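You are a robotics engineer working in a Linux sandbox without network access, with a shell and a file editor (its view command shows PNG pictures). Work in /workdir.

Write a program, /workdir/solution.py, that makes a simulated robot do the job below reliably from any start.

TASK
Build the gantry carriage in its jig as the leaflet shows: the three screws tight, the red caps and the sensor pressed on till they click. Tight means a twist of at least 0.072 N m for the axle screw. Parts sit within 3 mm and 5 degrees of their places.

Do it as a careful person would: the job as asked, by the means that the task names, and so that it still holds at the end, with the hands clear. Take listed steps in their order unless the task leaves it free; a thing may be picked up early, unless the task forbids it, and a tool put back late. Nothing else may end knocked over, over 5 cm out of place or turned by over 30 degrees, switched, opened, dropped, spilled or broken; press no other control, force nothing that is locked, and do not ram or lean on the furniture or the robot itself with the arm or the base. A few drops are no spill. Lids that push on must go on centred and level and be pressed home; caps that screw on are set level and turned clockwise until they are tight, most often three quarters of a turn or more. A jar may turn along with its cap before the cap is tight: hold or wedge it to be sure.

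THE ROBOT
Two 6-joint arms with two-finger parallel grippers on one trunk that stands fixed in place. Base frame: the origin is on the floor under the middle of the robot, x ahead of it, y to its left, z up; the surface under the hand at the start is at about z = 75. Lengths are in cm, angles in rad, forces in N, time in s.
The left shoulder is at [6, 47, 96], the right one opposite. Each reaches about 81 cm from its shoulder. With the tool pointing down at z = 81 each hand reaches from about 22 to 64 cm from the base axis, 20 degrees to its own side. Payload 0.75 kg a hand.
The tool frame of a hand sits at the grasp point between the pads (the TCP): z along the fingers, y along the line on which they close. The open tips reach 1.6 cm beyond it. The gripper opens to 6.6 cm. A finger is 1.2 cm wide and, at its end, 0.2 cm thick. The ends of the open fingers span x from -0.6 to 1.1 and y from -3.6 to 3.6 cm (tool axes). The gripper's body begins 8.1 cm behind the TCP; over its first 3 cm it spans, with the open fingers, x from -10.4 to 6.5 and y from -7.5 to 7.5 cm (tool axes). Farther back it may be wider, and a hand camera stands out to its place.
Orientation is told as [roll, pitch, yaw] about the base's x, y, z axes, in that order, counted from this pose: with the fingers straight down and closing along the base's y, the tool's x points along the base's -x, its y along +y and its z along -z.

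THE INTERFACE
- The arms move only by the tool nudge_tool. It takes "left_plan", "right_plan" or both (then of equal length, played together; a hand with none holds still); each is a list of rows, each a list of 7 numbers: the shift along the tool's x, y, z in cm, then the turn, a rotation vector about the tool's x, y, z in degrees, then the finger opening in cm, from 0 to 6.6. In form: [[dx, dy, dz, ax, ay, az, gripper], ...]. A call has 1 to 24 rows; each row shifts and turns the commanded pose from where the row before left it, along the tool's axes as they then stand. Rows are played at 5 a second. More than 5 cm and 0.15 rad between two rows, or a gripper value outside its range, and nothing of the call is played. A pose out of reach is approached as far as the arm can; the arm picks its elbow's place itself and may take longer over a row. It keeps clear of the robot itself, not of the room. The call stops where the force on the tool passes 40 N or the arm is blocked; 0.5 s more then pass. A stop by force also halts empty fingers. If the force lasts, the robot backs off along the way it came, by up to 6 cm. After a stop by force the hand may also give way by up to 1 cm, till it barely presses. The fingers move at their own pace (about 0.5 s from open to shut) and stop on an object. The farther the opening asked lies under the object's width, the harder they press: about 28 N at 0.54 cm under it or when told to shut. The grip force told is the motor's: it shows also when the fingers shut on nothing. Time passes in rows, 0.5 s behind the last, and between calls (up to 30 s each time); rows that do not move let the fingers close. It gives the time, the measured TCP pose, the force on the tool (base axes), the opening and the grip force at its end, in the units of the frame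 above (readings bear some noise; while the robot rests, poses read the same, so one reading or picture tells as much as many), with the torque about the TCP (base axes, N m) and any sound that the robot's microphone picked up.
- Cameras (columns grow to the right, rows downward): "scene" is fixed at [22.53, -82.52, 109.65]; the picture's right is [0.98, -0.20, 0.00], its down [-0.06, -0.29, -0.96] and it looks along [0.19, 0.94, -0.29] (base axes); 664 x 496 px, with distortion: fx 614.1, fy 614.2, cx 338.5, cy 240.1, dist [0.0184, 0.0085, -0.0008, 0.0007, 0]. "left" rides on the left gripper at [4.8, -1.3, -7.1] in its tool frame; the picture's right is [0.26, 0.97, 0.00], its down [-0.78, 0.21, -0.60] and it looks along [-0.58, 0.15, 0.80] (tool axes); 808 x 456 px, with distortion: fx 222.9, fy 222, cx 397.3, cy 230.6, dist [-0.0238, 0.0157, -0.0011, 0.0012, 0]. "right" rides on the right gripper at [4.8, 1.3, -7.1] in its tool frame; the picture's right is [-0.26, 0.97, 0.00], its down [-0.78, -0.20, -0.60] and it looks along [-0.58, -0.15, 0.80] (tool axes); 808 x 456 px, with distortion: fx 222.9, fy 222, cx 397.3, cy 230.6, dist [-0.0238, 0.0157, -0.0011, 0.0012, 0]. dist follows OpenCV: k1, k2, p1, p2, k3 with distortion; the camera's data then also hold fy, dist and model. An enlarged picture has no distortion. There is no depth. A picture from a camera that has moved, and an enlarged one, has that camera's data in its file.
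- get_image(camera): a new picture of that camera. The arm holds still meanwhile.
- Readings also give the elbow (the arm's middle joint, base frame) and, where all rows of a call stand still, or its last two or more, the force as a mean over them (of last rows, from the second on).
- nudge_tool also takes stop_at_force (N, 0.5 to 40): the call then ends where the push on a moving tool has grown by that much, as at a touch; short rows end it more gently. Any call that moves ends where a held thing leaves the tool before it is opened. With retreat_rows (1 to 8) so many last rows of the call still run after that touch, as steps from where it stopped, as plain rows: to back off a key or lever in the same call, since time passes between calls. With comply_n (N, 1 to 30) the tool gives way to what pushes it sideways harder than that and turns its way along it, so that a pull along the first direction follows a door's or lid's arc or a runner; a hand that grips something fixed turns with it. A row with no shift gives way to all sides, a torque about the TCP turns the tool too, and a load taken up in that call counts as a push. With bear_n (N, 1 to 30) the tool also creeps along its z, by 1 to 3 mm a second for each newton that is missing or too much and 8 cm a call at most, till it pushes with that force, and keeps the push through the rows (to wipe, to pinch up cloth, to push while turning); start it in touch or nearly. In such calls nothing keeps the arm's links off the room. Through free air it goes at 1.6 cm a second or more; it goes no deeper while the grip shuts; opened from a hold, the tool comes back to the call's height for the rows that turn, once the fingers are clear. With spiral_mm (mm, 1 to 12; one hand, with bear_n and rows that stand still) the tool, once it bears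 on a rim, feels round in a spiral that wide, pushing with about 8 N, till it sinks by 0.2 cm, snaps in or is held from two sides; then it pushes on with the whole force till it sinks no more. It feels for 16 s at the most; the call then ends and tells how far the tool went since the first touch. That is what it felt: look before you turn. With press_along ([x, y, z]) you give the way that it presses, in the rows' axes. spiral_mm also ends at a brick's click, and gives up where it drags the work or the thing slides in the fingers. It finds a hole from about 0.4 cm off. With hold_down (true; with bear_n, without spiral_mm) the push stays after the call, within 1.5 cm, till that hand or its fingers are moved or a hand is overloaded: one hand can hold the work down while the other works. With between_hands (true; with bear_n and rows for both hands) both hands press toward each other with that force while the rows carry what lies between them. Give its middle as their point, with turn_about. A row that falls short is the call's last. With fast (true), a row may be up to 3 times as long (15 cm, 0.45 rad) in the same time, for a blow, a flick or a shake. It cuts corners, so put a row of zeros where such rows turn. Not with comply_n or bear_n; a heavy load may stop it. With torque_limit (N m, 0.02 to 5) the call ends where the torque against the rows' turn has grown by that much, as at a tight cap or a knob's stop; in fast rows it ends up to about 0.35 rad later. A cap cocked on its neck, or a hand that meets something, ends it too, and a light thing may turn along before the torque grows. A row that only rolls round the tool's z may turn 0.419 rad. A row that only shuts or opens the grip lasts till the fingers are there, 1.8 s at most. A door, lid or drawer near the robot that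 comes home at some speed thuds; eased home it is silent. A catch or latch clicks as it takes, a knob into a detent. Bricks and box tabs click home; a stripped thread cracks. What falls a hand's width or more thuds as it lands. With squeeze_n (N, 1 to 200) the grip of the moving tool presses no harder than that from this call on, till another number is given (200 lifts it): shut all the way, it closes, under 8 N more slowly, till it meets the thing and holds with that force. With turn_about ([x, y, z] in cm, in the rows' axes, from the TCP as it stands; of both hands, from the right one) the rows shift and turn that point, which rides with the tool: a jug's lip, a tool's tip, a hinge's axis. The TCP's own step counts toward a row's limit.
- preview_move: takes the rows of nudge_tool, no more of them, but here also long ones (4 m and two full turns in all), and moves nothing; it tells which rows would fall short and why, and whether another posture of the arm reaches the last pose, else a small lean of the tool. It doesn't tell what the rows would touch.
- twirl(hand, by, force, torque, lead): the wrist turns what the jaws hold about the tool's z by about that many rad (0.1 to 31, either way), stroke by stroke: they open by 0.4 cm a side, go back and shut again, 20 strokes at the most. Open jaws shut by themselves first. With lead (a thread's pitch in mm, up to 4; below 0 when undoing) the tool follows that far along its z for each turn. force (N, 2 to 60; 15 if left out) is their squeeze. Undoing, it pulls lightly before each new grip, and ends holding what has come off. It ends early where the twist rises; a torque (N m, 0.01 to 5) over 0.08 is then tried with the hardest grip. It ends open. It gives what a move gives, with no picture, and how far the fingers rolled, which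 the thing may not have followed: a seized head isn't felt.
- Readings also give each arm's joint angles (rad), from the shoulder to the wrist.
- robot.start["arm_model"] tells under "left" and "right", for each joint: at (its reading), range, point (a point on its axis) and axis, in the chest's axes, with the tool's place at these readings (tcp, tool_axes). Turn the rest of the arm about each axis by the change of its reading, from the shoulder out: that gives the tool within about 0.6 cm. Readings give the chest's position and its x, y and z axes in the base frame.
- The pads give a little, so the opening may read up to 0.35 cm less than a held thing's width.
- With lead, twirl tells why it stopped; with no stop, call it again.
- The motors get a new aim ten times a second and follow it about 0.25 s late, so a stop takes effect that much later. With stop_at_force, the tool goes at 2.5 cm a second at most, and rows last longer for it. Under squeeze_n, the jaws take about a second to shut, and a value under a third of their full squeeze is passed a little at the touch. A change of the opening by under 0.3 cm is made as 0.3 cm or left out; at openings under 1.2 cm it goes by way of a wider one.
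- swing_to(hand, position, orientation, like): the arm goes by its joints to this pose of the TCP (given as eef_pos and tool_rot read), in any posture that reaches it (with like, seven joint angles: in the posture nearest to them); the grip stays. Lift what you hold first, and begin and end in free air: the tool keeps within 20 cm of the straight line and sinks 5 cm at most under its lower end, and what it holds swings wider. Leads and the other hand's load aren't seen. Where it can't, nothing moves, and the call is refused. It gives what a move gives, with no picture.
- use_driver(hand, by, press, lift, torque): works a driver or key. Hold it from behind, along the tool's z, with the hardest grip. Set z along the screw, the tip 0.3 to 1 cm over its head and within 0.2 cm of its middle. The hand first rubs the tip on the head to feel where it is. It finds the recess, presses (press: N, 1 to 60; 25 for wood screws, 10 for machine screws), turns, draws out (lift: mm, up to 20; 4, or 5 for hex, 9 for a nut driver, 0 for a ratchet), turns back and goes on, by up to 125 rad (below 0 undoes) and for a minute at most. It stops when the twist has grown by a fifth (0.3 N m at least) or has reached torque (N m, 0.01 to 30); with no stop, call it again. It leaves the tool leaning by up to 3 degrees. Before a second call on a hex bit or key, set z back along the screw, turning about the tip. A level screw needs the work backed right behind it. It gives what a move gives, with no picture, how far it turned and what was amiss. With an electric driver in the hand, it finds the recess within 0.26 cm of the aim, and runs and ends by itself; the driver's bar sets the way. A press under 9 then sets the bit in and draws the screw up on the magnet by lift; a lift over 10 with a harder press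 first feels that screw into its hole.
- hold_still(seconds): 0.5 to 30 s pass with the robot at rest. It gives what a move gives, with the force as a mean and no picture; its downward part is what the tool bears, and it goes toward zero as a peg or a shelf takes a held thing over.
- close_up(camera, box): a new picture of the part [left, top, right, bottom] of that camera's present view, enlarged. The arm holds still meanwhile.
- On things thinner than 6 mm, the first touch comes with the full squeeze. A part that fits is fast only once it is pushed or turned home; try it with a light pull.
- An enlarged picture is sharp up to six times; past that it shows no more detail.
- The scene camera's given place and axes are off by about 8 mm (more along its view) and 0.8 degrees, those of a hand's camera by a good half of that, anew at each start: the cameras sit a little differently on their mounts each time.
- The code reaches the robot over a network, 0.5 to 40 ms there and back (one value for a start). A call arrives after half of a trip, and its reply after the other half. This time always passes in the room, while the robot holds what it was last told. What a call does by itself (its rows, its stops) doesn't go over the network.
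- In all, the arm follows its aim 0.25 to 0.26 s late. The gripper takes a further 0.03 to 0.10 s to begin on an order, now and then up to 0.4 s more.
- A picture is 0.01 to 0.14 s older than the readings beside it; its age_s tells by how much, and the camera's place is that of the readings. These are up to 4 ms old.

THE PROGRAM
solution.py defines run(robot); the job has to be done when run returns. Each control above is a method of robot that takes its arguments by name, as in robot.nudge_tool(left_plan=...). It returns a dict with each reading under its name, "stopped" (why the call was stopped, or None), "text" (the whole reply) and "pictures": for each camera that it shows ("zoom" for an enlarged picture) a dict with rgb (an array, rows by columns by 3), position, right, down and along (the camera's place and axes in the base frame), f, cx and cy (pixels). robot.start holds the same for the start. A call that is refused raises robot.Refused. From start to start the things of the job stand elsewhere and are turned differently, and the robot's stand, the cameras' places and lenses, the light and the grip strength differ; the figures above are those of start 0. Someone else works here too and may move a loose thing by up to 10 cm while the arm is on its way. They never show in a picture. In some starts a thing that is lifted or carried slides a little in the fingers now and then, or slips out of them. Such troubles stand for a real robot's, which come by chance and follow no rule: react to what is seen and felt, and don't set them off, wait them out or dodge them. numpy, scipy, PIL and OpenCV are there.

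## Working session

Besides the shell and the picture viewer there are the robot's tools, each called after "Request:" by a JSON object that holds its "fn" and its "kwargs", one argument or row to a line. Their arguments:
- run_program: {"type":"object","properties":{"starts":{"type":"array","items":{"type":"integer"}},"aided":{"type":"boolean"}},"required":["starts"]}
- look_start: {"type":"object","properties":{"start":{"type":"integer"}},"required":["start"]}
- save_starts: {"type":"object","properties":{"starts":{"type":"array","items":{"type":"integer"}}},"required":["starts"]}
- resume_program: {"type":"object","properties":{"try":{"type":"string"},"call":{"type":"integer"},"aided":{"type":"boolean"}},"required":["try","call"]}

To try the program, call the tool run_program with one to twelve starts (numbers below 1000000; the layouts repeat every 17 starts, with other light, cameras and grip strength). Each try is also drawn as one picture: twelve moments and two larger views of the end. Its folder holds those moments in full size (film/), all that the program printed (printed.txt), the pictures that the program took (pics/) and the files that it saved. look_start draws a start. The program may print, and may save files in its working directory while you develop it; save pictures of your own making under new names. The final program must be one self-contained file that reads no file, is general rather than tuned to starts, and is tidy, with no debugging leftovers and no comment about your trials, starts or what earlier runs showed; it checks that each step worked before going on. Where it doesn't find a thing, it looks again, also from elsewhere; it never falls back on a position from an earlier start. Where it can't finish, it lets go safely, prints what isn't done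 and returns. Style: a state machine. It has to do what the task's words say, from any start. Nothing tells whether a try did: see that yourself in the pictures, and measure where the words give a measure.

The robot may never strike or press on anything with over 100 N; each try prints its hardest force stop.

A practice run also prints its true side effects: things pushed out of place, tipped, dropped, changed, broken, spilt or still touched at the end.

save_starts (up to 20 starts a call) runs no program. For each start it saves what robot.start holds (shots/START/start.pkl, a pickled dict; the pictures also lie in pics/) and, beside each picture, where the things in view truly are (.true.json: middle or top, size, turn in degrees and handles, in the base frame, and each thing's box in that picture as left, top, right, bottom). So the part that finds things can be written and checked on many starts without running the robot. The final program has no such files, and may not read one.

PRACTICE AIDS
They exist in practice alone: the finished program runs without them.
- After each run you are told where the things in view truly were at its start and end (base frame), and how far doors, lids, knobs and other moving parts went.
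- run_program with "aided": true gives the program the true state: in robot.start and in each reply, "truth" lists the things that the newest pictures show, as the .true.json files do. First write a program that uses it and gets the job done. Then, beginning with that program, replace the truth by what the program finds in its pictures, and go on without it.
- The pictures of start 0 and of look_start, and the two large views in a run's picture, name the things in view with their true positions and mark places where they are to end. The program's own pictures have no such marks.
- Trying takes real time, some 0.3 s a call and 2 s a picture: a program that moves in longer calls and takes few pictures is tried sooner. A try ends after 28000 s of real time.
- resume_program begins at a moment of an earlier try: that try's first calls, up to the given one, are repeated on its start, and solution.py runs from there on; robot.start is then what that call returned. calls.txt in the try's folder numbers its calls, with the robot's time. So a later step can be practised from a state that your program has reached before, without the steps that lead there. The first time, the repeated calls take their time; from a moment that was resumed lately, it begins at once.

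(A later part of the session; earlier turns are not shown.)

```bash
cd /workdir/dev; sed -n 265,440p src/90_assembly.py
```

```text
        survey(self.hands, bench)
        self.bench = bench
        print('parts', [len(self.bench.loose(kind)) for kind in KINDS])  # DEV
        return State.NEXT_STEP

    def next_step(self):
        if not self.steps:
            return State.FINISH
        self.step = self.steps[0]
        if self.in_hand is None:
            self.move = None
        return self.step.begins

    def search(self):
        """Surveys the bench again, each time from other places."""
        for hand in self.hands:
            self.go(hand, parked(hand))
        if self.visits[State.SEARCH] == 3:
            self.bench.parts = [part for part in self.bench.parts if part.fitted]
        offset = turn(2, 2.4 * self.all_visits[State.SEARCH])[:2, 0] * 4
        survey(self.hands, self.bench, offset, sweep=(2.4, 7.5)[self.visits[State.SEARCH] % 2])
        print('parts', [len(self.bench.loose(kind)) for kind in KINDS])  # DEV
        return State.NEXT_STEP

    def begin(self, move):
        """Takes up a planned move and returns its first state."""
        if move.purpose is Purpose.HOOK:
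            print('    move HOOK', move.part.kind.name, '%.1f' % move.cost, origin(move.source), origin(move.target))  # DEV
            self.steps[:0], self.hooking = (TAKING_DRIVER, HOOKING, RETURNING_DRIVER), move
            return State.NEXT_STEP
        self.move, self.hand, self.part = move, move.hand, move.part
        self.hand.grip = move.grasp.width + GAP
        print('    move', self.hand.name, move.part.kind.name, move.purpose.name, 'rough' * move.grasp.rough, '%.1f' % move.cost, origin(move.source), origin(move.target), 'tilts', [round(np.degrees(angle_between((p @ move.grasp.pose)[:3, 2], -UP))) for p in (move.source, move.target)])  # DEV
        return State.SIGHT_POSTS if move.purpose is Purpose.FIT and move.part.kind is PLATE else State.APPROACH

    def clear(self):
        """Sees that all parts are there, and takes those from their places that would be hard to pick in their turn."""
        placings = [step for step in self.steps if step.begins is State.PLAN]
        wanted = Counter(step.kind for step in placings)
        if self.visits[State.SEARCH] < 2 and any(len(self.bench.loose(kind)) < wanted[kind] for kind in KINDS):
            return State.SEARCH
        built = [(step.kind.shape, lifted(self.bench.jig, POST_TOP * step.on_plate) @ step.place) for step in placings]
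        for kind in KINDS if self.visits[State.CLEAR] < 16 else ():
            turns = [k for k, step in enumerate(placings) if step.kind is kind]
            later = {step.kind for step in placings[turns[0]:]}
            gone = [part for part in self.bench.loose() if part.kind not in later]
            for part in self.bench.loose(kind)[:wanted[kind]]:
                relief = Relief(self.bench, part, *gone, to_come=built[:turns[-1]])
                if picking_costs(self.hands, relief, part, kind).min() > AWKWARD:
                    move = plan_freeing(self.hands, self.bench, part)
                    if np.isfinite(move.cost):
                        return self.begin(move)
        return State.STEP_DONE

    def plan(self):
        """Chooses among the surest parts: one that can be fitted at once, else by way of other places."""
        if self.step.kind is SCREW and self.visits[State.FIT] >= 2:  # the plate may have shifted on the posts
            self.laid_plate.fitted = False
            self.steps.insert(0, LAYING_PLATE)
            return State.NEXT_STEP
        seat = self.support[1] @ self.step.place
        wanted = sum(step.kind is self.step.kind and step.begins is State.PLAN for step in self.steps)
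        fitting = partial(plan_move, seat=seat, lead_in=self.step.lead_in)
        for planner, limit in ((partial(fitting, relays=False), RELAY_COST + 2),
                               (partial(fitting, relays=True), np.inf), (plan_freeing, np.inf)):
            moves = [move for part in self.bench.loose(self.step.kind)[:wanted]
                     if (move := planner(self.hands, self.bench, part)).cost < limit]
            if moves:
                return self.begin(min(moves, key=lambda move: move.cost))
        print('    no move for', [part.middle for part in self.bench.loose(self.step.kind)])  # DEV
        return State.SEARCH

    def sight_posts(self):
        """Sees where the jig is from the posture in which the plate will be laid, for the plate will hide it."""
        self.posts = self.sight(self.look_over_posts(), JIG, self.bench.jig)
        return State.APPROACH

    def approach(self):
        """Brings the open hand over the part and sees that it still lies as planned."""
        hand, move = self.hand, self.move
        self.travel(hand, hand.arm.solve(lifted(move.source @ move.grasp.pose, HOVER)))
        planned = self.part.middle
        self.bench.scan(hand)
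        move.source = shift(self.part.middle - planned) @ move.source
        if self.part not in self.bench.parts or not self.sight_part():
            return State.NEXT_STEP
        hand.settle(lifted(move.source @ move.grasp.pose, 1.3), across=0.2, height=0.3)
        if self.part.kind is SCREW:
            hand.rest()
            if not self.sight_part(seen_before=True):
                return State.NEXT_STEP
        return State.PICK

    def pick(self):
        """Grips and lifts the part, and sees that it has come along."""
        hand, move = self.hand, self.move
        if self.part.kind is SCREW or move.grasp.rough:
            self.graze()
        else:
            hand.step_towards(lifted(move.source @ move.grasp.pose, 0.5))
            hand.settle(move.source @ move.grasp.pose, across=0.1, height=0.1, tries=4, push=0)
        self.grip_part(move.source)
        hand.rise(HOVER)
        hand.rest()
        if not move.grasp.rough:
            self.sight_held(fresh=True)
        elif not self.holds_part():
            raise Trouble(f'the {self.part.kind.name} has slipped out of the fingers')
        if move.purpose is Purpose.RELAY:
            return State.SET_DOWN
        return State.LAY_PLATE if self.part.kind is PLATE else State.FIT

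    def put_down(self, tool):
        """Lowers the held part onto the bench, where the tool has about this pose, and lets go."""
        self.hand.sink(tool, TIP, 0.8)
        self.hand.rest()
        self.let_go()
        self.part.pose = self.part.kind.settled(self.part.pose, self.bench.level)
        self.hand.rise(HOVER)

    def set_down(self):
        """Sets the part down on the bench, from where it is picked anew."""
        hand, tool = self.hand, self.move.target @ self.move.grasp.pose
        self.travel(hand, hand.arm.solve(lifted(tool, HOVER)))
        hand.step_towards(lifted(tool, 1.5 if self.part.kind is PLATE else 0.9), push=0)
        self.put_down(tool)
        return State.NEXT_STEP

    def feel_in(self, tool):
        """Lowers the held part onto its post or into its hole until the tool is at this pose; tells whether it went."""
        hand, point, lead_in = self.hand, origin(self.in_hand), self.step.lead_in
        hand.settle(lifted(tool, lead_in + 0.25), point, across=0.12, height=0.12, tries=3)
        for depth in (0.45, 1.0):
            if depth < lead_in and hand.wobble_towards(lifted(tool, lead_in - depth), point, 0.1) > depth / 2:
                return False
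        if self.part.kind.clicks:
            hand.wobble_towards(tool, point, 0.05)
            return True
        return any(hand.wobble_towards(lifted(tool, -0.2), point, radius) < 0.45 for radius in (0.05, 0.12, 0.2))

    def fit(self):
        """Puts the held part in its place, aiming anew whenever it is held up."""
        hand, kind, lead_in = self.hand, self.part.kind, self.step.lead_in
        place = invert(self.support[1]) @ self.move.target
        self.travel(hand, hand.arm.solve(lifted(self.move.target @ invert(self.in_hand), lead_in + 1.5)))
        hand.heard_click = False
        for attempt in range(12):
            self.sight_held()
            tool = shift(spiral(attempt - 2) / 2) @ self.sight_support() @ place @ invert(self.in_hand)
            if attempt and not self.has_room(lifted(tool, 0.4)):
                raise Trouble(f'the {kind.name} has turned too far in the fingers')
            if self.feel_in(tool):
                print('    attempts', attempt + 1, 'stays above', -10 * hand.miss(tool, origin(self.in_hand))[5])  # DEV
                if kind.clicks:
                    hand.push_home((7, 11, 15))
                self.let_go()
                self.part.pose, self.part.fitted = self.move.target, True
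                hand.rise(lead_in + 1.5)
                return State.PRESS if kind.clicks and not hand.heard_click else State.INSPECT
            hand.rise(hand.miss(tool, origin(self.in_hand))[5] + lead_in + 0.8)
            hand.rest()
        raise Trouble(f'the {kind.name} does not go on')

    def press(self):
        """Presses the part home from above, harder and harder until it clicks."""
        kind = self.part.kind
        hand, opening, grasp = pressing_grasp(self.hands, Relief(self.bench, self.part), kind, self.part.pose)
        self.hand, hand.grip, hand.heard_click = hand, opening, False
        place = invert(self.support[1]) @ self.part.pose @ grasp
        self.travel(hand, hand.arm.solve(lifted(self.part.pose @ grasp, self.step.lead_in + 1.5)))
        tool = self.sight_support() @ place
        hand.settle(lifted(tool, self.step.lead_in + 0.2), across=0.08, height=0.15)
        hand.step_towards(lifted(tool, self.step.lead_in / 2), push=0)
        hand.step_towards(tool, push=2)
        hand.push_home((10, 15, 20, 24, 28) if kind.clicks else (4, 8))
        hand.rise(self.step.lead_in + 1.5)
```

```bash
cd /workdir/dev; cat src/25_kinds.py; cat src/70_plan.py
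```

```text
# ------------------------------------------------------------------------------------------ parts

@dataclass
class Grasp:
    """A pose of the tool in a part's frame, the part's width there and what speaks against it.

    A rough grasp does not hold the part in a known way, and serves only to carry it elsewhere.
    """
    pose: np.ndarray
    width: float
    cost: float
    rough: bool = False

    def holds(self, opening):
        return (0.12 if self.rough else self.width - 0.45) < opening < self.width + 0.2


def pinches(centre, width, reach, pitches, yaws=(0,), offsets=(0,)):
    """Grasps whose fingertips go so far beyond a point of the part, from several directions (degrees)."""
    return [Grasp(shift(centre) @ pointing(deg(yaw), deg(pitch)) @ shift([offset, 0, reach] - TIP), width, abs(offset))
            for yaw, pitch, offset in itertools.product(yaws, pitches, offsets)]


@dataclass(eq=False)
class Kind:
    """A sort of part. Its frame lies in the middle of its underside, as it sits in the carriage."""
    name: str
    shape: Shape
    colour: str
    folds: int  # how often it looks the same in a turn about its axis
    grasps: list
    tips: tuple = (0,)  # the ways it is found lying, in degrees about its y axis
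    rests: tuple = (0,)  # the ways it may be set down; from nearly upright it rights itself
    close_shape: Shape = None  # what shows of it from close by, off the mat
    clicks: bool = False
    least_score: float = 0.62  # how well a picture must match for it to count as found

    def __post_init__(self):
        self.close_shape = self.close_shape or self.shape
        self.symmetries = turn(2, np.arange(self.folds) * 2 * np.pi / self.folds)
        self.middle = self.shape.points[:, 2].max() / 2 * UP
        self.radius = norm(self.shape.points - self.middle, axis=1).max()

    def lying(self, place, yaw, tip):
        """Its pose with the middle over a place on the bench."""
        pose = turn(1, deg(tip)) @ shift(-self.middle)
        return shift(place - apply(pose, self.shape.points)[:, 2].min() * UP) @ turn(2, yaw) @ pose

    def settled(self, pose, level):
        """How it comes to lie on the bench from about this pose."""
        tip = min(self.tips, key=lambda tip: abs(deg(tip) - angle_between(pose[:3, 2], UP)))
        yaw = heading(pose[:3, 2]) if tip else heading(pose[:3, 1]) - np.pi / 2
        return self.lying(np.r_[apply(pose, self.middle)[:2], level], yaw, tip)

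    def guesses(self, place, yaw):
        """The ways it may lie at a place, of which the first has this yaw."""
        turns = {SCREW: 12, SENSOR: 20}.get(self) or {ROUND: 1, 6: 3}.get(self.folds, 8)
        yaws = yaw + np.arange(turns) * 2 * np.pi / turns / (6 if self.folds == 6 else 1)
        return [self.lying(place, yaw, tip) for yaw in yaws for tip in self.tips]


ROUND = 24
LEANS = range(-45, 46, 5)
ROUND_SPACER = Kind('round spacer', ROUND_SPACER_SHAPE, 'grey', ROUND, pinches((0, 0, 0.62), 1.6, 0.27, LEANS),
                    close_shape=tube(ROUND_SPACER_SHAPE, 0.52))
HEX_SPACER = Kind('hexagon spacer', HEX_SPACER_SHAPE, 'yellow', 6, pinches((0, 0, 0.62), 1.7, 0.27, LEANS),
                  close_shape=tube(HEX_SPACER_SHAPE, 0.52, 6))
WHEEL = Kind('guide wheel', WHEEL_SHAPE, 'grey', ROUND, pinches((0, 0, 0.6), 3.9, 0.32, LEANS),
             close_shape=tube(WHEEL_SHAPE, 0.52, outlines=BEARING))
PLATE = Kind('tool plate', PLATE_SHAPE, 'grey', 1, pinches((0.2, 0, 1.65), 3.6, 0.6, LEANS, (0, 180))
             + pinches((0.2, 0, 1.65), 2.4, 0.6, LEANS, (90, 270)))
SCREW = Kind('axle screw', SCREW_SHAPE, 'grey', ROUND,
             pinches((0, 0, 1.34), 0.9, 0.22, range(-110, 111, 5), offsets=(-0.16, 0, 0.16)),
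             tips=(78, 115), rests=(78,))
IDLER = Kind('belt idler', IDLER_SHAPE, 'blue', ROUND, pinches((0, 0, 0.9), 2.4, 0.4, LEANS),
             close_shape=tube(IDLER_SHAPE, 0.42))
CAP = Kind('idler cap', CAP_SHAPE, 'red', ROUND, pinches((0, 0, 0.7), 1.4, 0.3, LEANS), clicks=True)
SENSOR = Kind('home sensor', SENSOR_SHAPE, 'black', 2, pinches((0, 0, 1.2), 2.8, 0.35, range(-120, 121, 10))
              + [Grasp(shift([0, y, 1.1]) @ turn(1, deg(side)) @ grasp.pose, 2.2, 0.5) for y in (-0.85, 0.85)
                 for side in (-90, 90) for grasp in pinches((0, 0, 0), 2.2, 0.3, LEANS, (90, 270))],
              tips=(90, 0), rests=(90, 0, 20), clicks=True, least_score=0.45)
# The driver is held from the side with the camera on top, which lets the right hand reach every screw and see the tip.
DRIVER_GRIP, DRIVER_WEIGHT = 16.3, 3.0
DRIVER = Kind('electric driver', DRIVER_SHAPE, 'orange', 1,
              [Grasp(shift([0.6, 0, DRIVER_GRIP]) @ pointing(0, np.pi / 2) @ turn(2, np.pi) @ shift(-TIP), 4.2, 0.0)])
KINDS = (ROUND_SPACER, HEX_SPACER, WHEEL, PLATE, SCREW, IDLER, CAP, SENSOR)


@dataclass(eq=False)
class Part:
    kind: Kind
    pose: np.ndarray
    fitted: bool = False
    credit: float = 1.0  # how sure it is that there is such a part
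    failed_grasps: list = field(default_factory=list)  # tool poses

    @property
    def middle(self):
        return apply(self.pose, self.kind.middle)


# --------------------------------------------------------------------------------------- planning

GAP = 0.9  # how much wider than a part the fingers open
HOVER = 3.0
BRUSH = 0.45  # how much room may be lacking where there is no other way
RELAY_COST = 6.0
HOOK_COST = 12.0
AWKWARD = 9.0  # the cost from which on a part is hard to pick


class Purpose(Enum):
    FIT = auto()
    RELAY = auto()
    HOOK = auto()


@dataclass
class Move:
    """One carrying of a part: by which hand and grasp, from which pose to which."""
    hand: Hand
    part: Part
    grasp: Grasp
    source: np.ndarray
    target: np.ndarray
    purpose: Purpose
    cost: float


def grasp_costs(hand, relief, kind, pose, rise=HOVER, precise=False, tight=False):
    """What speaks against holding a part at this pose, for each of its symmetries and grasps."""
    tools = pose @ kind.symmetries[:, None] @ np.array([grasp.pose for grasp in kind.grasps])
    costs = np.full(tools.shape[:2], np.inf)
    widths = np.array([grasp.width for grasp in kind.grasps])
    for width in np.unique(widths):
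        rolls = tools[..., 2, 1] * (1 if width > 0 else 0.3)  # shut fingers need not be level
        chosen = (widths == width) & (abs(rolls) < 0.52) & (tools[..., 2, 2] < -0.57)
        tool = tools[chosen]
        postures = hand.arm.solve(tool)
        cost = np.maximum(hand.arm.strain(postures), hand.arm.strain(hand.arm.solve(lifted(tool, rise))))
        cost += 0.4 * (angle_between(tool[:, :3, 2], -UP) / deg(30)) ** 2 + 30 * rolls[chosen] ** 2
        cost += np.clip(norm((origin(tool) - hand.arm.shoulder)[:, :2], axis=1) / 15 - 3.3, 0, None) ** 2
        sight = apply(tool, TIP) - origin(tool @ hand.nominal_mount)
        cost += (0.8 if precise else 0.2) * (angle_between(sight, -UP) / deg(30)) ** 2
        if not precise:
            below = (invert(lifted(tool, rise)) @ np.r_[apply(pose, kind.middle), 1])[:, :3]
            cost += 3 * fingers(width + GAP).hides(origin(hand.nominal_mount), below, 0.05)
        reached = np.isfinite(cost)
        if reached.any():
            room = relief.room(hand, postures[reached], gripper_cloud(hand, width + GAP, tight))
            narrowness = 3 * np.clip(1 - room / 1.1, 0, 1) ** 2 - 25 * np.minimum(room, 0)
            cost[reached] += np.where(room < -BRUSH * tight, np.inf, narrowness)
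        costs[chosen] = np.where(reached, cost, np.inf)
    return costs + [grasp.cost for grasp in kind.grasps]


def pressing_grasp(hands, relief, kind, seat):
    """The hand, the opening and the tool's pose in the part's frame with which to press a part into its seat."""
    opening = {CAP: 0.0, SENSOR: 1.7}.get(kind, 1.25)
    grasps = [grasp for lean in LEANS
              for grasp in pinches(2 * kind.middle, opening - GAP, 0, [lean], offsets=[-0.35 * np.sign(lean)])]
    costs = np.array([grasp_costs(hand, relief, replace(kind, grasps=grasps), lifted(seat, 0.2)) for hand in hands])
    costs += np.abs(LEANS) / 8
    if not np.isfinite(costs.min()):
        raise Trouble(f'no hand has room to press the {kind.name}')
    h, symmetry, g = np.unravel_index(costs.argmin(), costs.shape)
    return hands[h], opening, kind.symmetries[symmetry] @ grasps[g].pose


def free_places(relief, kind, count=10):
    """Places on the bench, well apart, where there is room to set a part down."""
    places = lattice((28.5, 50), (-36, 36), (relief.level + 0.2,) * 2)[::2]
    merit = np.minimum(relief.distance(places) - kind.radius, 5) - 0.02 * abs(places[:, 1])
    merit[relief.distance(places) < kind.radius + 1.5] = -np.inf
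    for _ in range(count):
        if np.isfinite(merit.max()):
            place = places[merit.argmax()]
            merit[norm(places - place, axis=1) < 7] = -np.inf
            yield place - 0.2 * UP


def picking_costs(hands, relief, part, kind, tight=False):
    """What speaks against picking a part with each hand, symmetry and grasp of a kind. Failed attitudes count too."""
    costs = np.array([grasp_costs(hand, relief, kind, part.pose, tight=tight) for hand in hands])
    tools = part.pose @ kind.symmetries[:, None] @ np.array([grasp.pose for grasp in kind.grasps])
    for failed in part.failed_grasps:
        costs += 2.5 * np.exp(-3 * ((tools - failed)[..., :3, :3] ** 2).sum((2, 3)))
    return costs


def plan_move(hands, bench, part, seat, lead_in, relays):
    """The first move of the cheapest way to bring a part to its seat, if allowed by way of other places."""
    kind, relief = part.kind, Relief(bench, part)

    def costs_at(pose, rise=HOVER, precise=False):
        return np.array([grasp_costs(hand, relief, kind, pose, rise, precise) for hand in hands])

    poses, costs, rest = [seat], [costs_at(seat, lead_in + 1.5, True)], np.zeros(1)
    if relays:
        for place, tip in itertools.product(free_places(relief, kind), kind.rests):
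            for yaw in np.arange(0, 360, 30) if tip else np.arange(0, 360 / kind.folds, 20):
                poses.append(kind.lying(place, deg(yaw), tip))
                costs.append(costs_at(poses[-1]))
        rest = np.r_[0, np.full(len(poses) - 1, np.inf)]
    least = np.array(costs).min(2)
    for _ in range(2 * relays):
        onward = (least + rest[:, None, None]).min(0)
        rest[1:] = RELAY_COST + (least[1:] + onward).min((1, 2))
    picking = picking_costs(hands, relief, part, kind)
    totals = picking.min(1) + least + rest[:, None, None]
    node, h, g = np.unravel_index(totals.argmin(), totals.shape)
    source = part.pose @ kind.symmetries[picking[h, :, g].argmin()]
    target = poses[node] @ kind.symmetries[costs[node][h, :, g].argmin()]
    return Move(hands[h], part, kind.grasps[g], source, target, Purpose.RELAY if node else Purpose.FIT, totals.min())


def rough_grasps(part):
    """Grasps across a part from all sides, with the fingertips just off the mat. Square ones are best."""
    if part.kind is PLATE:
        return PLATE.grasps
    points, grasps = apply(part.pose, lathe(HEAD) if part.kind is SCREW else part.kind.shape.points), []
    offsets = 0.32 * np.array(list(itertools.product((-1, 0, 1), (-1, 0, 1), (0,))))
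    for angle in deg(np.arange(0, 360, 15)):
        side = turn(2, heading(part.pose[:3, 1]) - np.pi / 2 + angle)
        low, high = np.percentile(apply(invert(side), points), (0, 100), axis=0)
        width = np.ceil(5 * (high - low)[1] - 0.1) / 5
        tips = fingers(width + GAP, 0.02).points - TIP
        askew = {SCREW: 8 * np.tan(angle) ** 2,
                 SENSOR: 3 * np.sin(2 * angle) ** 2 + np.sin(angle) ** 2}.get(part.kind, 0)
        for pitch, roll in itertools.product(deg(np.arange(-54, 55, 3)), np.linspace(-0.42, 0.42, 5) / width):
            attitude = pointing(0, pitch, roll)
            height = low[2] + 0.1 - (tips @ attitude[2, :3]).min()
            place = np.r_[(low + high)[:2] / 2 + (0.25 * np.sin(pitch), 0), height]
            poses = invert(part.pose) @ side @ shift(place + offsets) @ attitude @ shift(-TIP)
            grasps += [Grasp(pose, width, askew + 4 * norm(offset), rough=True) for pose, offset in zip(poses, offsets)]
    return grasps


def plan_clearing(hands, relief, part):
    """The cheapest move that takes a part from an awkward place to one where it is easy to pick."""
    kind = replace(part.kind, folds=1, grasps=rough_grasps(part))
    picking = picking_costs(hands, relief, part, kind, tight=True)[:, 0]
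    best = picking.min(0).argsort()[:20]
    kind.grasps, picking = [kind.grasps[g] for g in best], picking[:, best]
    moves = [Move(hands[0], part, kind.grasps[0], part.pose, part.pose, Purpose.RELAY, np.inf)]
    for place, yaw in itertools.product(free_places(relief, part.kind), deg(np.arange(0, 360, 30))):
        target = shift(place * (1, 1, 0)) @ turn(2, yaw) @ shift(part.middle * (-1, -1, 0)) @ part.pose
        totals = picking + [grasp_costs(hand, relief, kind, target, tight=True)[0] for hand in hands]
        if totals.min() < min(move.cost for move in moves):
            h, g = np.unravel_index(totals.argmin(), totals.shape)
            onward = min(grasp_costs(hand, relief, part.kind, target).min() for hand in hands)
            moves.append(Move(hands[h], part, kind.grasps[g], part.pose, target, Purpose.RELAY, totals.min() + onward))
    return min(moves, key=lambda move: move.cost)


def driver_over(hand, relief, point):
    """The pose of the upright driver with its tip at a point in which the hand is most at ease, and its cost."""
    grasp, turns = DRIVER.grasps[0], heading(point - hand.arm.shoulder) + deg(np.arange(-60, -9, 5))
    poses = shift(point) @ turn(2, turns)
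    low, high = (hand.arm.solve(lifted(poses, height) @ grasp.pose) for height in (0, HOVER + 1))
    costs = np.maximum(hand.arm.strain(low), hand.arm.strain(high))
    reached = np.isfinite(costs)
    if reached.any():
        costs[reached] += 10 * np.clip(1 - relief.room(hand, low[reached], gripper_cloud(hand, grasp.width)), 0, None)
    return poses[costs.argmin()], costs.min()


def plan_hooking(hands, relief, part):
    """The cheapest way to draw a part into the open with the electric driver's tip, set into its bore or behind it.

    The grasp of this move is the driver's pose in the part's frame.
    """
    hand, kind, bored = hands[1], part.kind, part.kind.close_shape.bore is not None
    upright, foot = kind if len(kind.tips) == 1 else CAP, np.r_[part.middle[:2], relief.level + 0.2]
    moves = [Move(hand, part, None, part.pose, part.pose, Purpose.HOOK, np.inf)]
    for direction in circle(1, 0, corners=16):
        rear = ((apply(part.pose, kind.shape.points) - foot) @ direction).min()
        tip = foot + (0.2 * UP if bored else (rear - 0.7) * direction)
        first, first_cost = driver_over(hand, relief, tip)
        grasp = Grasp(invert(part.pose) @ first, 0.0, first_cost)
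        for way in np.outer(np.arange(1, 13 if bored else 8), direction) if relief.distance(tip) > 0.6 else ():
            last, last_cost = driver_over(hand, relief, tip + way)
            cost = max(first_cost, last_cost)
            if relief.distance(foot + way) < kind.radius or cost > HOOK_COST:
                break
            place = shift(foot + way - 0.2 * UP)
            onward = min(grasp_costs(other, relief, upright, place, tight=True).min() for other in hands)
            moves.append(Move(hand, part, grasp, part.pose, last @ invert(grasp.pose), Purpose.HOOK,
                              HOOK_COST * (1 if bored else 1.5) + cost + min(onward, 25) + max(4 - norm(way), 0)))
    return min(moves, key=lambda move: move.cost)


def plan_freeing(hands, bench, part):
    """Carries a part from an awkward place, or first a smaller obstacle beside it. Failing that, draws it out."""
    cluster = [other for other in bench.loose() if other is part or other.kind is not PLATE
               and norm(other.middle - part.middle) < other.kind.radius + part.kind.radius + 0.3]
    move = min((plan_clearing(hands, Relief(bench, other), other) for other in cluster), key=lambda move: move.cost)
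    if move.cost > HOOK_COST:
        return min(move, plan_hooking(hands, Relief(bench, part), part), key=lambda move: move.cost)
    return move
```

```bash
cd /workdir/dev; cat src/60_bench.py; cat src/20_shapes.py
```

```text
# ------------------------------------------------------------------------------------------ bench

class Carving:
    """Finds what else stands on the bench. A cell is free if the mat shows through it, or two unlike backgrounds do."""
    CORNER, COUNT = np.array([18.0, -62.0]), (66, 124, 23)
    MAT, PALE, WOOD, OTHER = 1, 2, 4, 8

    def __init__(self, level):
        self.cells = np.moveaxis(np.indices(self.COUNT), 0, -1) + np.r_[self.CORNER + 0.5, level + 0.3]
        self.shown = np.zeros(self.COUNT, np.uint8)
        self.views = np.zeros(self.COUNT, int)

    def add(self, picture, known):
        """Notes what shows through each cell, leaving out the mask of the known things."""
        red, blue = np.moveaxis(picture.tint, 2, 0)
        telling = ~known & ~picture.silhouette(picture.screens(), 20)
        bright = telling & (picture.rgb[..., 1] > 95)
        state = (self.OTHER * telling).astype(np.uint8)
        for code, mask, size in ((self.PALE, bright & (np.hypot(red, blue) < 0.15), 5),
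                                 (self.WOOD, bright & (abs(red - 0.25) < 0.17) & (abs(blue + 0.45) < 0.2), 5),
                                 (self.MAT, picture.strangeness < 1, 3)):
            state[cv2.erode(mask.astype(np.uint8), np.ones((size, size))) > 0] = code
        undecided = self.shown & self.MAT == 0
        pixels = picture.pixels(self.cells[undecided])
        ahead = apply(invert(picture.camera), self.cells[undecided])[:, 2] > 3
        columns, rows = np.clip(pixels.round(), 0, picture.size - 1).astype(int).T
        seen = state[rows, columns] * (picture.contains(pixels) & ahead)
        self.shown[undecided] |= seen
        self.views[undecided] += seen > 0

    def heights(self, things):
        """How high it may be on each square of the bench, apart from the places of these known things."""
        explained = np.zeros(self.COUNT[:2], bool)
        for shape, pose in things:
            planes = ConvexHull(apply(pose, shape.points)[:, :2]).equations
            explained |= (self.cells[:, :, 0, :2] @ planes[:, :2].T + planes[:, 2]).max(2) < 1.3
        bare = self.shown[:, :, 0] & self.MAT > 0
        standing = (bare.cumsum(0) > 8) & ~bare & ~explained & (self.views[:, :, 0] >= 2)  # behind some of the mat
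        unlike = self.shown & (self.PALE | self.WOOD) == self.PALE | self.WOOD
        solid = (self.shown & self.MAT == 0) & ~unlike & (self.views >= 2)
        heights = np.full(bare.shape, 2.0)
        for layer in range(2, self.COUNT[2]):
            heights[solid[:, :, layer] & (layer - heights < np.where(heights > 5, 7, 2))] = layer + 1
        standing = ndimage.binary_opening(standing, np.ones((2, 2)))
        rows = np.indices(bare.shape)[0]
        behind_front = rows - np.maximum.accumulate(rows * ~standing, 0)
        wooden = ndimage.binary_dilation(standing & (self.shown[:, :, 0] & self.WOOD > 0), iterations=2)
        heights = np.where(wooden, heights, np.minimum(heights, 1.5 + 1.5 * behind_front))  # the leaflet leans back
        return ndimage.grey_closing(standing * heights, (1, 5))


class Bench:
    """What is known of the bench: the jig and its fittings, the parts and the room that other things take up."""

    def __init__(self, jig):
        self.jig, self.level = jig, origin(jig)[2]
        self.fittings = {shape: jig @ place for shape, place in JIG_FITTINGS}
        self.parts = []
        self.carving = Carving(self.level)
        self.jig_slide = np.eye(4)  # how the last scan saw the jig displaced

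    def loose(self, kind=None):
        """The loose parts, the surest first."""
        return sorted((part for part in self.parts if not part.fitted and kind in (None, part.kind)),
                      key=lambda part: -part.credit)

    def things(self, without=(), jig_slide=np.eye(4)):
        return [(JIG, jig_slide @ self.jig), *self.fittings.items()] + [
            (part.kind.shape, jig_slide @ part.pose if part.fitted else part.pose)
            for part in self.parts if part not in without]

    def screens(self, picture, without=None):
        """The things that may hide the edges of another."""
        return picture.screens() + [(shape, pose, 0.03) for shape, pose in self.things() if shape is not without]

    @staticmethod
    def in_plain_view(eye, point):
        return norm(eye - point) < 46 and angle_between(eye - point, UP) < deg(52)

    def follow(self, picture):
        """Puts the known things where this picture shows them, and forgets those that are gone."""
        eye = origin(picture.camera)
        self.jig_slide = shift(picture.slide_onto(JIG, self.jig, 1.0)[0])
        for shape, place in JIG_FITTINGS:
            if shape in self.fittings:
                slide, inside, _ = picture.slide_onto(shape, self.jig @ place, 1.2)
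                self.fittings[shape] = shift(slide) @ self.jig @ place
                if inside > 0.6:
                    del self.fittings[shape]
        covered = picture.own_fingers | picture.silhouette([(JIG, self.jig_slide @ self.jig), *self.fittings.items()])
        followed = []
        for part in sorted(self.loose(), key=lambda part: part.kind is SCREW):
            rim = picture.pixels(part.middle + circle(0.7 * part.kind.radius + 0.3, 0, corners=12))
            if (self.in_plain_view(eye, part.middle) and picture.contains(rim).all()
                    and not picture.sample(covered, rim[None]).any()):
                slide, inside, around = picture.slide_onto(part.kind.shape, part.pose, 1.2,
                                                           hidden=picture.silhouette(followed))
                if inside > 0.96:
                    self.parts.remove(part)
                elif around > 0.45:
                    part.pose = shift(slide) @ part.pose
                    followed.append((part.kind.shape, part.pose))

    def scan(self, hand, sweep=None):
        """Takes a picture with an empty hand, follows the known things and identifies the new ones."""
        picture = hand.look()
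        self.follow(picture)
        known = picture.silhouette(self.things(jig_slide=self.jig_slide), 2)
        for outline, colour in picture.blobs(self.level + 0.5, known, sweep):
            centre, size, angle = cv2.minAreaRect(outline[:, :2].astype(np.float32))
            place = np.r_[centre, self.level]
            taken = any(norm((part.middle - place)[:2]) < part.kind.radius + 0.2 for part in self.loose())
            kinds = [kind for kind in KINDS if colour in (kind.colour, 'grey') and min(size) > kind.radius - 1
                     and 0.5 * kind.radius < max(size) < 2.6 * kind.radius + 2]
            if kinds and not taken and self.in_plain_view(origin(picture.camera), place):
                self.identify(hand, kinds, place, deg(angle))
        self.carving.add(picture, picture.silhouette(self.things(jig_slide=self.jig_slide), 4))

    def identify(self, hand, kinds, place, yaw):
        """Tries these kinds of part on an enlarged picture of a place. One that fits must lie free on the mat."""
        picture = hand.zoom(place + lathe([(max(kind.radius for kind in kinds) + 1, z) for z in (0, 2)]))
        unknown = ~picture.silhouette(self.things(jig_slide=self.jig_slide) + picture.screens())
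        base = picture.silhouette([(JIG_BASE, self.jig_slide @ self.jig)])
        for kind in kinds:
            guesses = kind.guesses(place, yaw)
            region = unknown & picture.silhouette([(kind.shape, guess) for guess in guesses])
            if picture.colour_name(region) != kind.colour:
                continue
            match = self.locate(picture, kind, guesses, 1.0)
            around = picture.slide_onto(kind.shape, match.pose, 0, ground=kind is SCREW and base)[2]
            found = Part(kind, kind.settled(match.pose, self.level), credit=match.score * around)
            colour = picture.colour_name(picture.silhouette([(kind.shape, match.pose)]) & (picture.own_fingers == 0))
            print('    identify %s %.2f %.2f' % (kind.name, match.score, around), found.middle, colour)  # DEV
            if match.score > kind.least_score and around > (0.6 if kind is SCREW else 0.4) and colour == kind.colour:
                rivals = [part for part in self.loose() if norm(part.middle - found.middle) < 0.9]
                if all(part.kind is kind or part.credit < found.credit for part in rivals):
                    self.parts = [part for part in self.parts if part not in rivals] + [found]
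                return

    def confirm(self, hand, part):
        """Corrects the place of a part by an enlarged picture, or forgets it; tells whether it is there."""
        kind = part.kind
        picture = hand.zoom(part.middle + lathe([(kind.radius + 1.5, z) for z in (-0.8, 0.8)]))
        match = self.locate(picture, kind, [part.pose], 1.0)
        print('    confirmed %.2f' % match.score, 10 * (origin(match.pose) - origin(part.pose)))  # DEV
        part.pose = kind.settled(match.pose, self.level)
        if match.score < kind.least_score - 0.07:
            self.parts.remove(part)
        return part in self.parts

    def locate(self, picture, kind, guesses, doubt):
        """The best match of a part that lies on the bench, within so many cm of one of the guesses."""
        if kind is SCREW:
            return self.locate_screw(picture, guesses)
        if kind is SENSOR:
            slides = [picture.slide_onto(kind.shape, guess, doubt, glossy=True) for guess in guesses]
            best = np.argmax([around - 2 * inside for _, inside, around in slides])
            pivot = shift(apply(guesses[best], kind.middle))
            guesses = shift(slides[best][0]) @ pivot @ turn(2, deg([0, -7, 7])) @ invert(pivot) @ guesses[best]
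            doubt = 0.15
        pivot = shift(apply(guesses[0], kind.middle))
        pixels = picture.focal[0] / norm(origin(pivot) - origin(picture.camera))
        sigma = spread((0.1, 0.1, 0.1 if kind.folds == ROUND else 15), (doubt, doubt, 0.15))
        screens = picture.screens() + [(shape, pose, 0.1) for shape, pose in self.fittings.items()]
        return picture.best_match(kind.shape, guesses, sigma, screens=screens, pivot=pivot,
                                  reach=int(np.clip(0.1 * kind.radius * pixels, 4, 20)), slide=int(doubt * pixels))

    def locate_screw(self, picture, guesses):
        """Finds a screw by its shading. From close by, its edges then tell how far away it is."""
        (_, jig), *things = self.things(jig_slide=self.jig_slide)
        screens = picture.screens() + [thing for thing in things if thing[0] is not SCREW_SHAPE]
        match = ScrewFinder(picture, apply(guesses[0], SCREW.middle), screens, jig).best_match(guesses)
        sight = apply(match.pose, SCREW.middle) - origin(picture.camera)
        if norm(sight) < 18:
            exact = picture.best_match(SCREW_SHAPE, shift(np.outer((0, -0.03, 0.03), sight)) @ match.pose,
                                       spread((0.1, 0.1, 5), (0.4, 0.4, 0.25)), screens=picture.screens(0.08),
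                                       pivot=shift(apply(match.pose, SCREW.middle)), reach=8)
            print('    edges %.2f' % exact.score, 10 * (origin(exact.pose) - origin(match.pose)))  # DEV
            if exact.score > 0.6 and abs(origin(exact.pose - match.pose)[2]) < 0.45:
                return Match(exact.pose, max(match.score, exact.score))
        return match


# ----------------------------------------------------------------------------------------- shapes

# Colour step from the outside to the inside of an edge; 'any' takes a step of whatever colour.
EDGE_COLOURS = dict(purple=(0, -0.9, 0.9), warm=(0.7, 0, -0.7), red=(0.8, -0.8, 0), blue=(0, -0.8, 0.8),
                    light=(0.35, 0.35, 0.35), dark=(-0.35, -0.35, -0.35), any=(0, 0, 0))


def circle(radius, z, centre=(0, 0), corners=32):
    a = np.arange(corners) * 2 * np.pi / corners
    return np.c_[centre[0] + radius * np.cos(a), centre[1] + radius * np.sin(a), np.full(corners, z)]


def oblong(length, width, z, radius=0.0, centre=(0, 0)):
    arc = np.linspace(0, np.pi / 2, 5 if radius else 1)
    corners = [np.c_[sx * (length / 2 - radius) + radius * np.cos(arc + k * np.pi / 2),
                     sy * (width / 2 - radius) + radius * np.sin(arc + k * np.pi / 2)]
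               for k, (sx, sy) in enumerate(((1, 1), (-1, 1), (-1, -1), (1, -1)))]
    return np.c_[np.vstack(corners) + centre, np.full(4 * len(arc), z)]


def lathe(profile, centre=(0, 0), corners=32):
    return np.vstack([circle(radius, z, centre, corners) for radius, z in profile])


def slab(length, width, bottom, top, radius=0.0, bevel=0.0, centre=(0, 0)):
    levels = ((bevel, bottom), (0, bottom + bevel), (0, top - bevel), (bevel, top))
    return np.unique(np.vstack([oblong(length - 2 * inset, width - 2 * inset, z, max(radius - inset, 0), centre)
                                for inset, z in levels]), axis=0)


def rounded_bar(width, bottom, top, radius):
    return np.vstack([oblong(*2 * [width - 2 * radius * (1 - np.cos(a))], z, max(radius * np.cos(a), 1e-3))
                      for a in np.linspace(0, np.pi / 2, 4)
                      for z in (bottom + radius * (1 - np.sin(a)), top - radius * (1 - np.sin(a)))])


class Shape:
    """Convex solids and flat outlines on them, each with the colour step that shows at its edges.

    A bore is a prism along z, given by its corners, that can be seen through. The solids of a plain shape do not
    stand out against each other. Blur tells how far an edge may show beside its place.
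    """

    def __init__(self, solids, outlines=(), bore=None, plain=False, blur=0.01):
        self.bore, self.plain, self.blur = bore, plain, blur
        self.solids = [points for points, _ in solids]
        self.points = np.vstack(self.solids)
        self.planes, edges = [], []
        for points, colour in solids:
            hull = ConvexHull(points)
            self.planes.append(np.unique(hull.equations.round(5), axis=0))
            normals = hull.equations[:, :3]
            for face, k in itertools.product(range(len(normals) if colour else 0), range(3)):
                other = hull.neighbors[face, k]
                if other > face and normals[face] @ normals[other] < 0.99999:
                    ends = points[np.delete(hull.simplices[face], k)]
                    edges.append([*ends, normals[face], normals[other], normals[face] + normals[other],
                                  EDGE_COLOURS[colour]])
        for points, colour in outlines:
            following = np.roll(points, -1, 0)
            normal = np.cross(points, following).sum(0)
            normal /= norm(normal)
            edges += [[a, b, normal, np.zeros(3), np.cross(b - a, normal), EDGE_COLOURS[colour]]
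                      for a, b in zip(points, following)]
        edges = np.array(edges, float).reshape(-1, 6, 3).transpose(1, 0, 2)
        self.start, self.end, self.face, self.other_face, self.outward, self.colour = edges

    @cached_property
    def surface(self):
        """Points on the solids, so close together that no post slips between them."""
        corners = np.vstack([solid[ConvexHull(solid).simplices] for solid in self.solids])
        points = np.linspace(corners, np.roll(corners, 1, 1), 20).reshape(-1, 3)
        points = points[points[:, 2].argsort()]
        return points[np.unique((points / (0.8, 0.8, 2.0)).round(), axis=0, return_index=True)[1]]

    def hides(self, eye, points, margin=-0.015):
        """Which of the points lie behind one of the solids, grown by the margin."""
        hidden = np.zeros(len(points), bool)
        for planes in self.planes:
            slope = (points - eye) @ planes[:, :3].T
            crossing = (margin - planes[:, :3] @ eye - planes[:, 3]) / np.where(abs(slope) < 1e-9, 1e-9, slope)
            enter, leave = np.where(slope < 0, crossing, 0).max(1), np.where(slope >= 0, crossing, 9).min(1)
            hidden |= (enter < leave) & (enter < 1 - 0.12 / norm(points - eye, axis=1))
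        if self.bore is not None:
            mouth = points + (eye - points) * ((self.bore[0, 2] - points[:, 2]) / (eye[2] - points[:, 2]))[:, None]
            sides = ConvexHull(self.bore[:, :2]).equations
            hidden &= (np.stack([mouth, points])[..., :2] @ sides[:, :2].T + sides[:, 2]).max((0, 2)) > 0.002
        return hidden

    def visible_edges(self, eye, gap):
        """Edge points an angle apart as seen from the eye, with their direction, outward side and colour."""
        sight = eye - (self.start + self.end) / 2
        distance = norm(sight, axis=1)
        grazing = 0.12 * distance * ~self.other_face.any(1)
        shown = np.flatnonzero(((self.face * sight).sum(1) > grazing) != ((self.other_face * sight).sum(1) > 0))
        along = self.end - self.start
        lengths = (norm(np.cross(along, sight), axis=1) / distance ** 2)[shown]
        marks = np.arange(gap / 2, lengths.sum(), gap)
        k = np.searchsorted(np.cumsum(lengths), marks)
        edge = shown[k]
        points = self.end[edge] - ((np.cumsum(lengths)[k] - marks) / lengths[k])[:, None] * along[edge]
        keep = ~self.hides(eye, points)
        if self.plain:
            keep &= ~(self.other_face[edge].any(1) & self.hides(eye, 2 * (points + 0.1 * self.outward[edge]) - eye))
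        return points[keep], along[edge][keep], self.outward[edge][keep], self.colour[edge][keep]


def tube(shape, bore, corners=32, outlines=()):
    """A hollow part as it shows against any background, with both rims of its bore, which tell its tilt."""
    rims = [circle(bore, z, corners=corners) for z in (0.08, shape.points[:, 2].max() - 0.08)]
    return Shape([(solid, 'any') for solid in shape.solids], [(rim, 'any') for rim in rims] + list(outlines), rims[1])


# The jig's frame lies on the bench under its middle, with x towards the pair of posts.
POSTS = ((3.6, 4.2), (3.6, -4.2), (-3.6, 0.0))
BASE_TOP, POST_TOP = 1.35, 4.5
PINS, STUD = ((-2.0, 3.8), (-2.0, -3.8)), (3.8, 0.0)
PLATE_TOP, PIN_FOOT, PIN_TOP, STUD_TOP = 0.6, 0.8, 3.1, 1.3

JIG = Shape([(slab(14.4, 16.4, 0, 0.57, 0.6, 0.04), 'dark'), (slab(11, 13, 0.57, BASE_TOP, 0.75, 0.05), None)]
            + [(slab(*size, 0.57, 1.2, 0, 0.1, (sx * x, sy * y)), 'warm')
               for size, x, y in (((0.8, 2.0), 5.93, 4.7), ((2.0, 0.8), 3.7, 6.93)) for sx in (1, -1) for sy in (1, -1)]
            + [(lathe([(0.5, BASE_TOP), (0.5, POST_TOP - 0.1), (0.4, POST_TOP)], post), 'any') for post in POSTS],
            [(oblong(11, 13, BASE_TOP, 0.75), 'purple'), (oblong(1.1, 4.4, BASE_TOP + 0.01, 0, (0.6, 0)), 'light')])
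JIG_BASE, JIG_TOP = (Shape([(solid, None) for solid in solids]) for solids in (JIG.solids[:1], JIG.solids[1:]))

ROUND_SPACER_SHAPE = Shape([(lathe([(0.74, 0), (0.8, 0.06), (0.8, 0.94), (0.74, 1)]), None)],
                           [(circle(0.8, 0.945), 'light'), (circle(0.52, 0.92), 'dark')])
HEX_SPACER_SHAPE = Shape([(lathe([(0.92, 0), (0.98, 0.05), (0.98, 0.95), (0.92, 1)], corners=6), None)],
                         [(circle(0.98, 0.955, corners=6), 'warm'), (circle(0.52, 0.92, corners=6), 'dark')])
BEARING = [(circle(1.15, 1.1), 'dark'), (circle(0.73, 1.1), 'light')]
WHEEL_SHAPE = Shape([(lathe([(1.61, 0), (1.95, 0.3), (1.95, 0.8), (1.61, 1.1)]), 'light')], BEARING)
PIN_PROFILES = ([(0.4, PIN_FOOT), (0.4, PIN_TOP - 0.12), (0.28, PIN_TOP)], [(0.6, PLATE_TOP), (0.6, PIN_FOOT)])
PLATE_SHAPE = Shape([(slab(10.4, 12.4, 0, PLATE_TOP, 0.7, 0.04), None),
                     (slab(2.4, 3.6, 0.5, 2.6, 0.25, 0.1, (0.2, 0)), 'dark'),
                     (slab(0.7, 1.3, 0.55, STUD_TOP, 0, 0.08, STUD), 'warm')]
                    + [(lathe(profile, pin), 'any') for pin in PINS for profile in PIN_PROFILES],
                    [(oblong(10.3, 12.3, PLATE_TOP, 0.65), 'light')]
                    + [(circle(0.35, PLATE_TOP, post), 'any') for post in POSTS])
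SCREW_LENGTH, SCREW_TRAVEL = 1.6, 0.5
RIM_ONLY = (0.45, 0.725)  # openings at which the fingers have caught only the rim of its head
SHANK, HEAD = [(0.18, 0), (0.25, 0.1), (0.25, 1.2)], [(0.455, 1.2), (0.455, 1.41), (0.435, 1.53), (0.365, 1.6)]
SCREW_SHAPE = Shape([(lathe(profile, corners=16), 'any') for profile in (SHANK, HEAD)],
                    [(circle(radius, 1.6, corners=16), 'any') for radius in (0.275, 0.365)])
SCREW_RINGS = lathe(SHANK + HEAD + [(0.275, 1.601), (0.01, 1.601)], corners=16).reshape(-1, 16, 3)
SCREW_FACETS = np.stack([SCREW_RINGS[:-1], np.roll(SCREW_RINGS[:-1], -1, 1), np.roll(SCREW_RINGS[1:], -1, 1),
                         SCREW_RINGS[1:]], 2).reshape(-1, 4, 3)
IDLER_SHAPE = Shape([(lathe([(1.2, 0), (1.2, 0.1), (1.05, 0.2)]), 'blue'), (lathe([(1.05, 0.2), (1.05, 1.2)]), None),
                     (lathe([(1.05, 1.2), (1.2, 1.3), (1.2, 1.4)]), 'blue')], [(circle(0.5, 1.4), 'dark')])
CAP_SHAPE = Shape([(lathe([(0.67, 0), (0.7, 0.03), (0.7, 0.98), (0.58, 1.1)]), 'red')])
SENSOR_SHAPE = Shape([(slab(1.56, 2.76, 0, 0.98, 0, 0.05), 'dark')]
                     + [(slab(1.56, 0.87, 0.93, 2.16, 0, 0.05, (0, y)), 'dark') for y in (0.945, -0.945)],
                     [(circle(0.14, 2.17, (0, y), 12), 'red') for y in (0.945, -0.945)], plain=True, blur=0.06)

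# The electric driver's frame lies at its tip. The red end of its bar points along -x.
DRIVER_SHAPE = Shape([(lathe([(0.07, 0), (0.29, 0.72), (0.29, 2.35)]), 'any'),
                      (lathe([(0.33, 2.31), (0.33, 8.62)]), 'any'),
                      (lathe([(0.79, 8.55), (1.43, 9.28), (1.43, 11.17)]), 'dark'),
                      (slab(3.06, 0.78, 9.68, 10.6, 0, 0.04, (-1.53, 0)), 'red'),
                      (rounded_bar(4.17, 11.07, 21.85, 0.6), 'warm')])

# The stand with its two drivers and the screw bar are fitted beside the jig.
STAND_TOP, STAND_PLACE, DRIVER_PLACE = 7.0, shift([12.0, -25.0, 0]), shift([0.1, 4.3, 0.9])
STAND_BLOCK = Shape([(slab(6.9, 19, 0, STAND_TOP), None)])
STAND_SHAPE = Shape([(solid, None) for solid in (
    STAND_BLOCK.points, slab(3.7, 3.9, 12, 22.4, centre=(-0.3, 4.25)), slab(6.6, 0.9, 12, 13, centre=(-0.3, 4.25)),
    lathe([(1.3, 10), (1.3, 12)], (-0.1, 4.2), 12), lathe([(1.4, 10), (1.4, 19.3)], (0, -4), 12))])
BAR_SHAPE = Shape([(slab(3.2, 12.5, 0, 1.7), None), (slab(2, 15.6, 0, 0.3), None)])
JIG_FITTINGS = ((STAND_SHAPE, STAND_PLACE), (BAR_SHAPE, shift([3.0, -20.5, 0])))

TIP = np.array([0.38, 0.0, 1.65])  # middle between the ends of the fingers, in the tool frame
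TIP_HALF_WIDTH = 0.49


def finger_section(depth, opening):
    """Corners of one finger's cross-section, so far behind its end."""
    taper = min(depth, 7.5)
    xs = (TIP[0] - TIP_HALF_WIDTH - 0.36 * taper, TIP[0] + TIP_HALF_WIDTH + 0.2 * taper)
    ys = (opening / 2 + 0.097 * taper, opening / 2 + min(0.16 + 0.447 * depth, 3.0))
    return np.array([(x, y, TIP[2] - depth) for x in xs for y in ys])


def fingers(opening, length=9.5):
    finger = np.vstack([finger_section(min(depth, length), opening) for depth in (0, 6.4, 9.5)])
    return Shape([(finger, 'dark'), (finger * [1, -1, 1], 'dark')])
```

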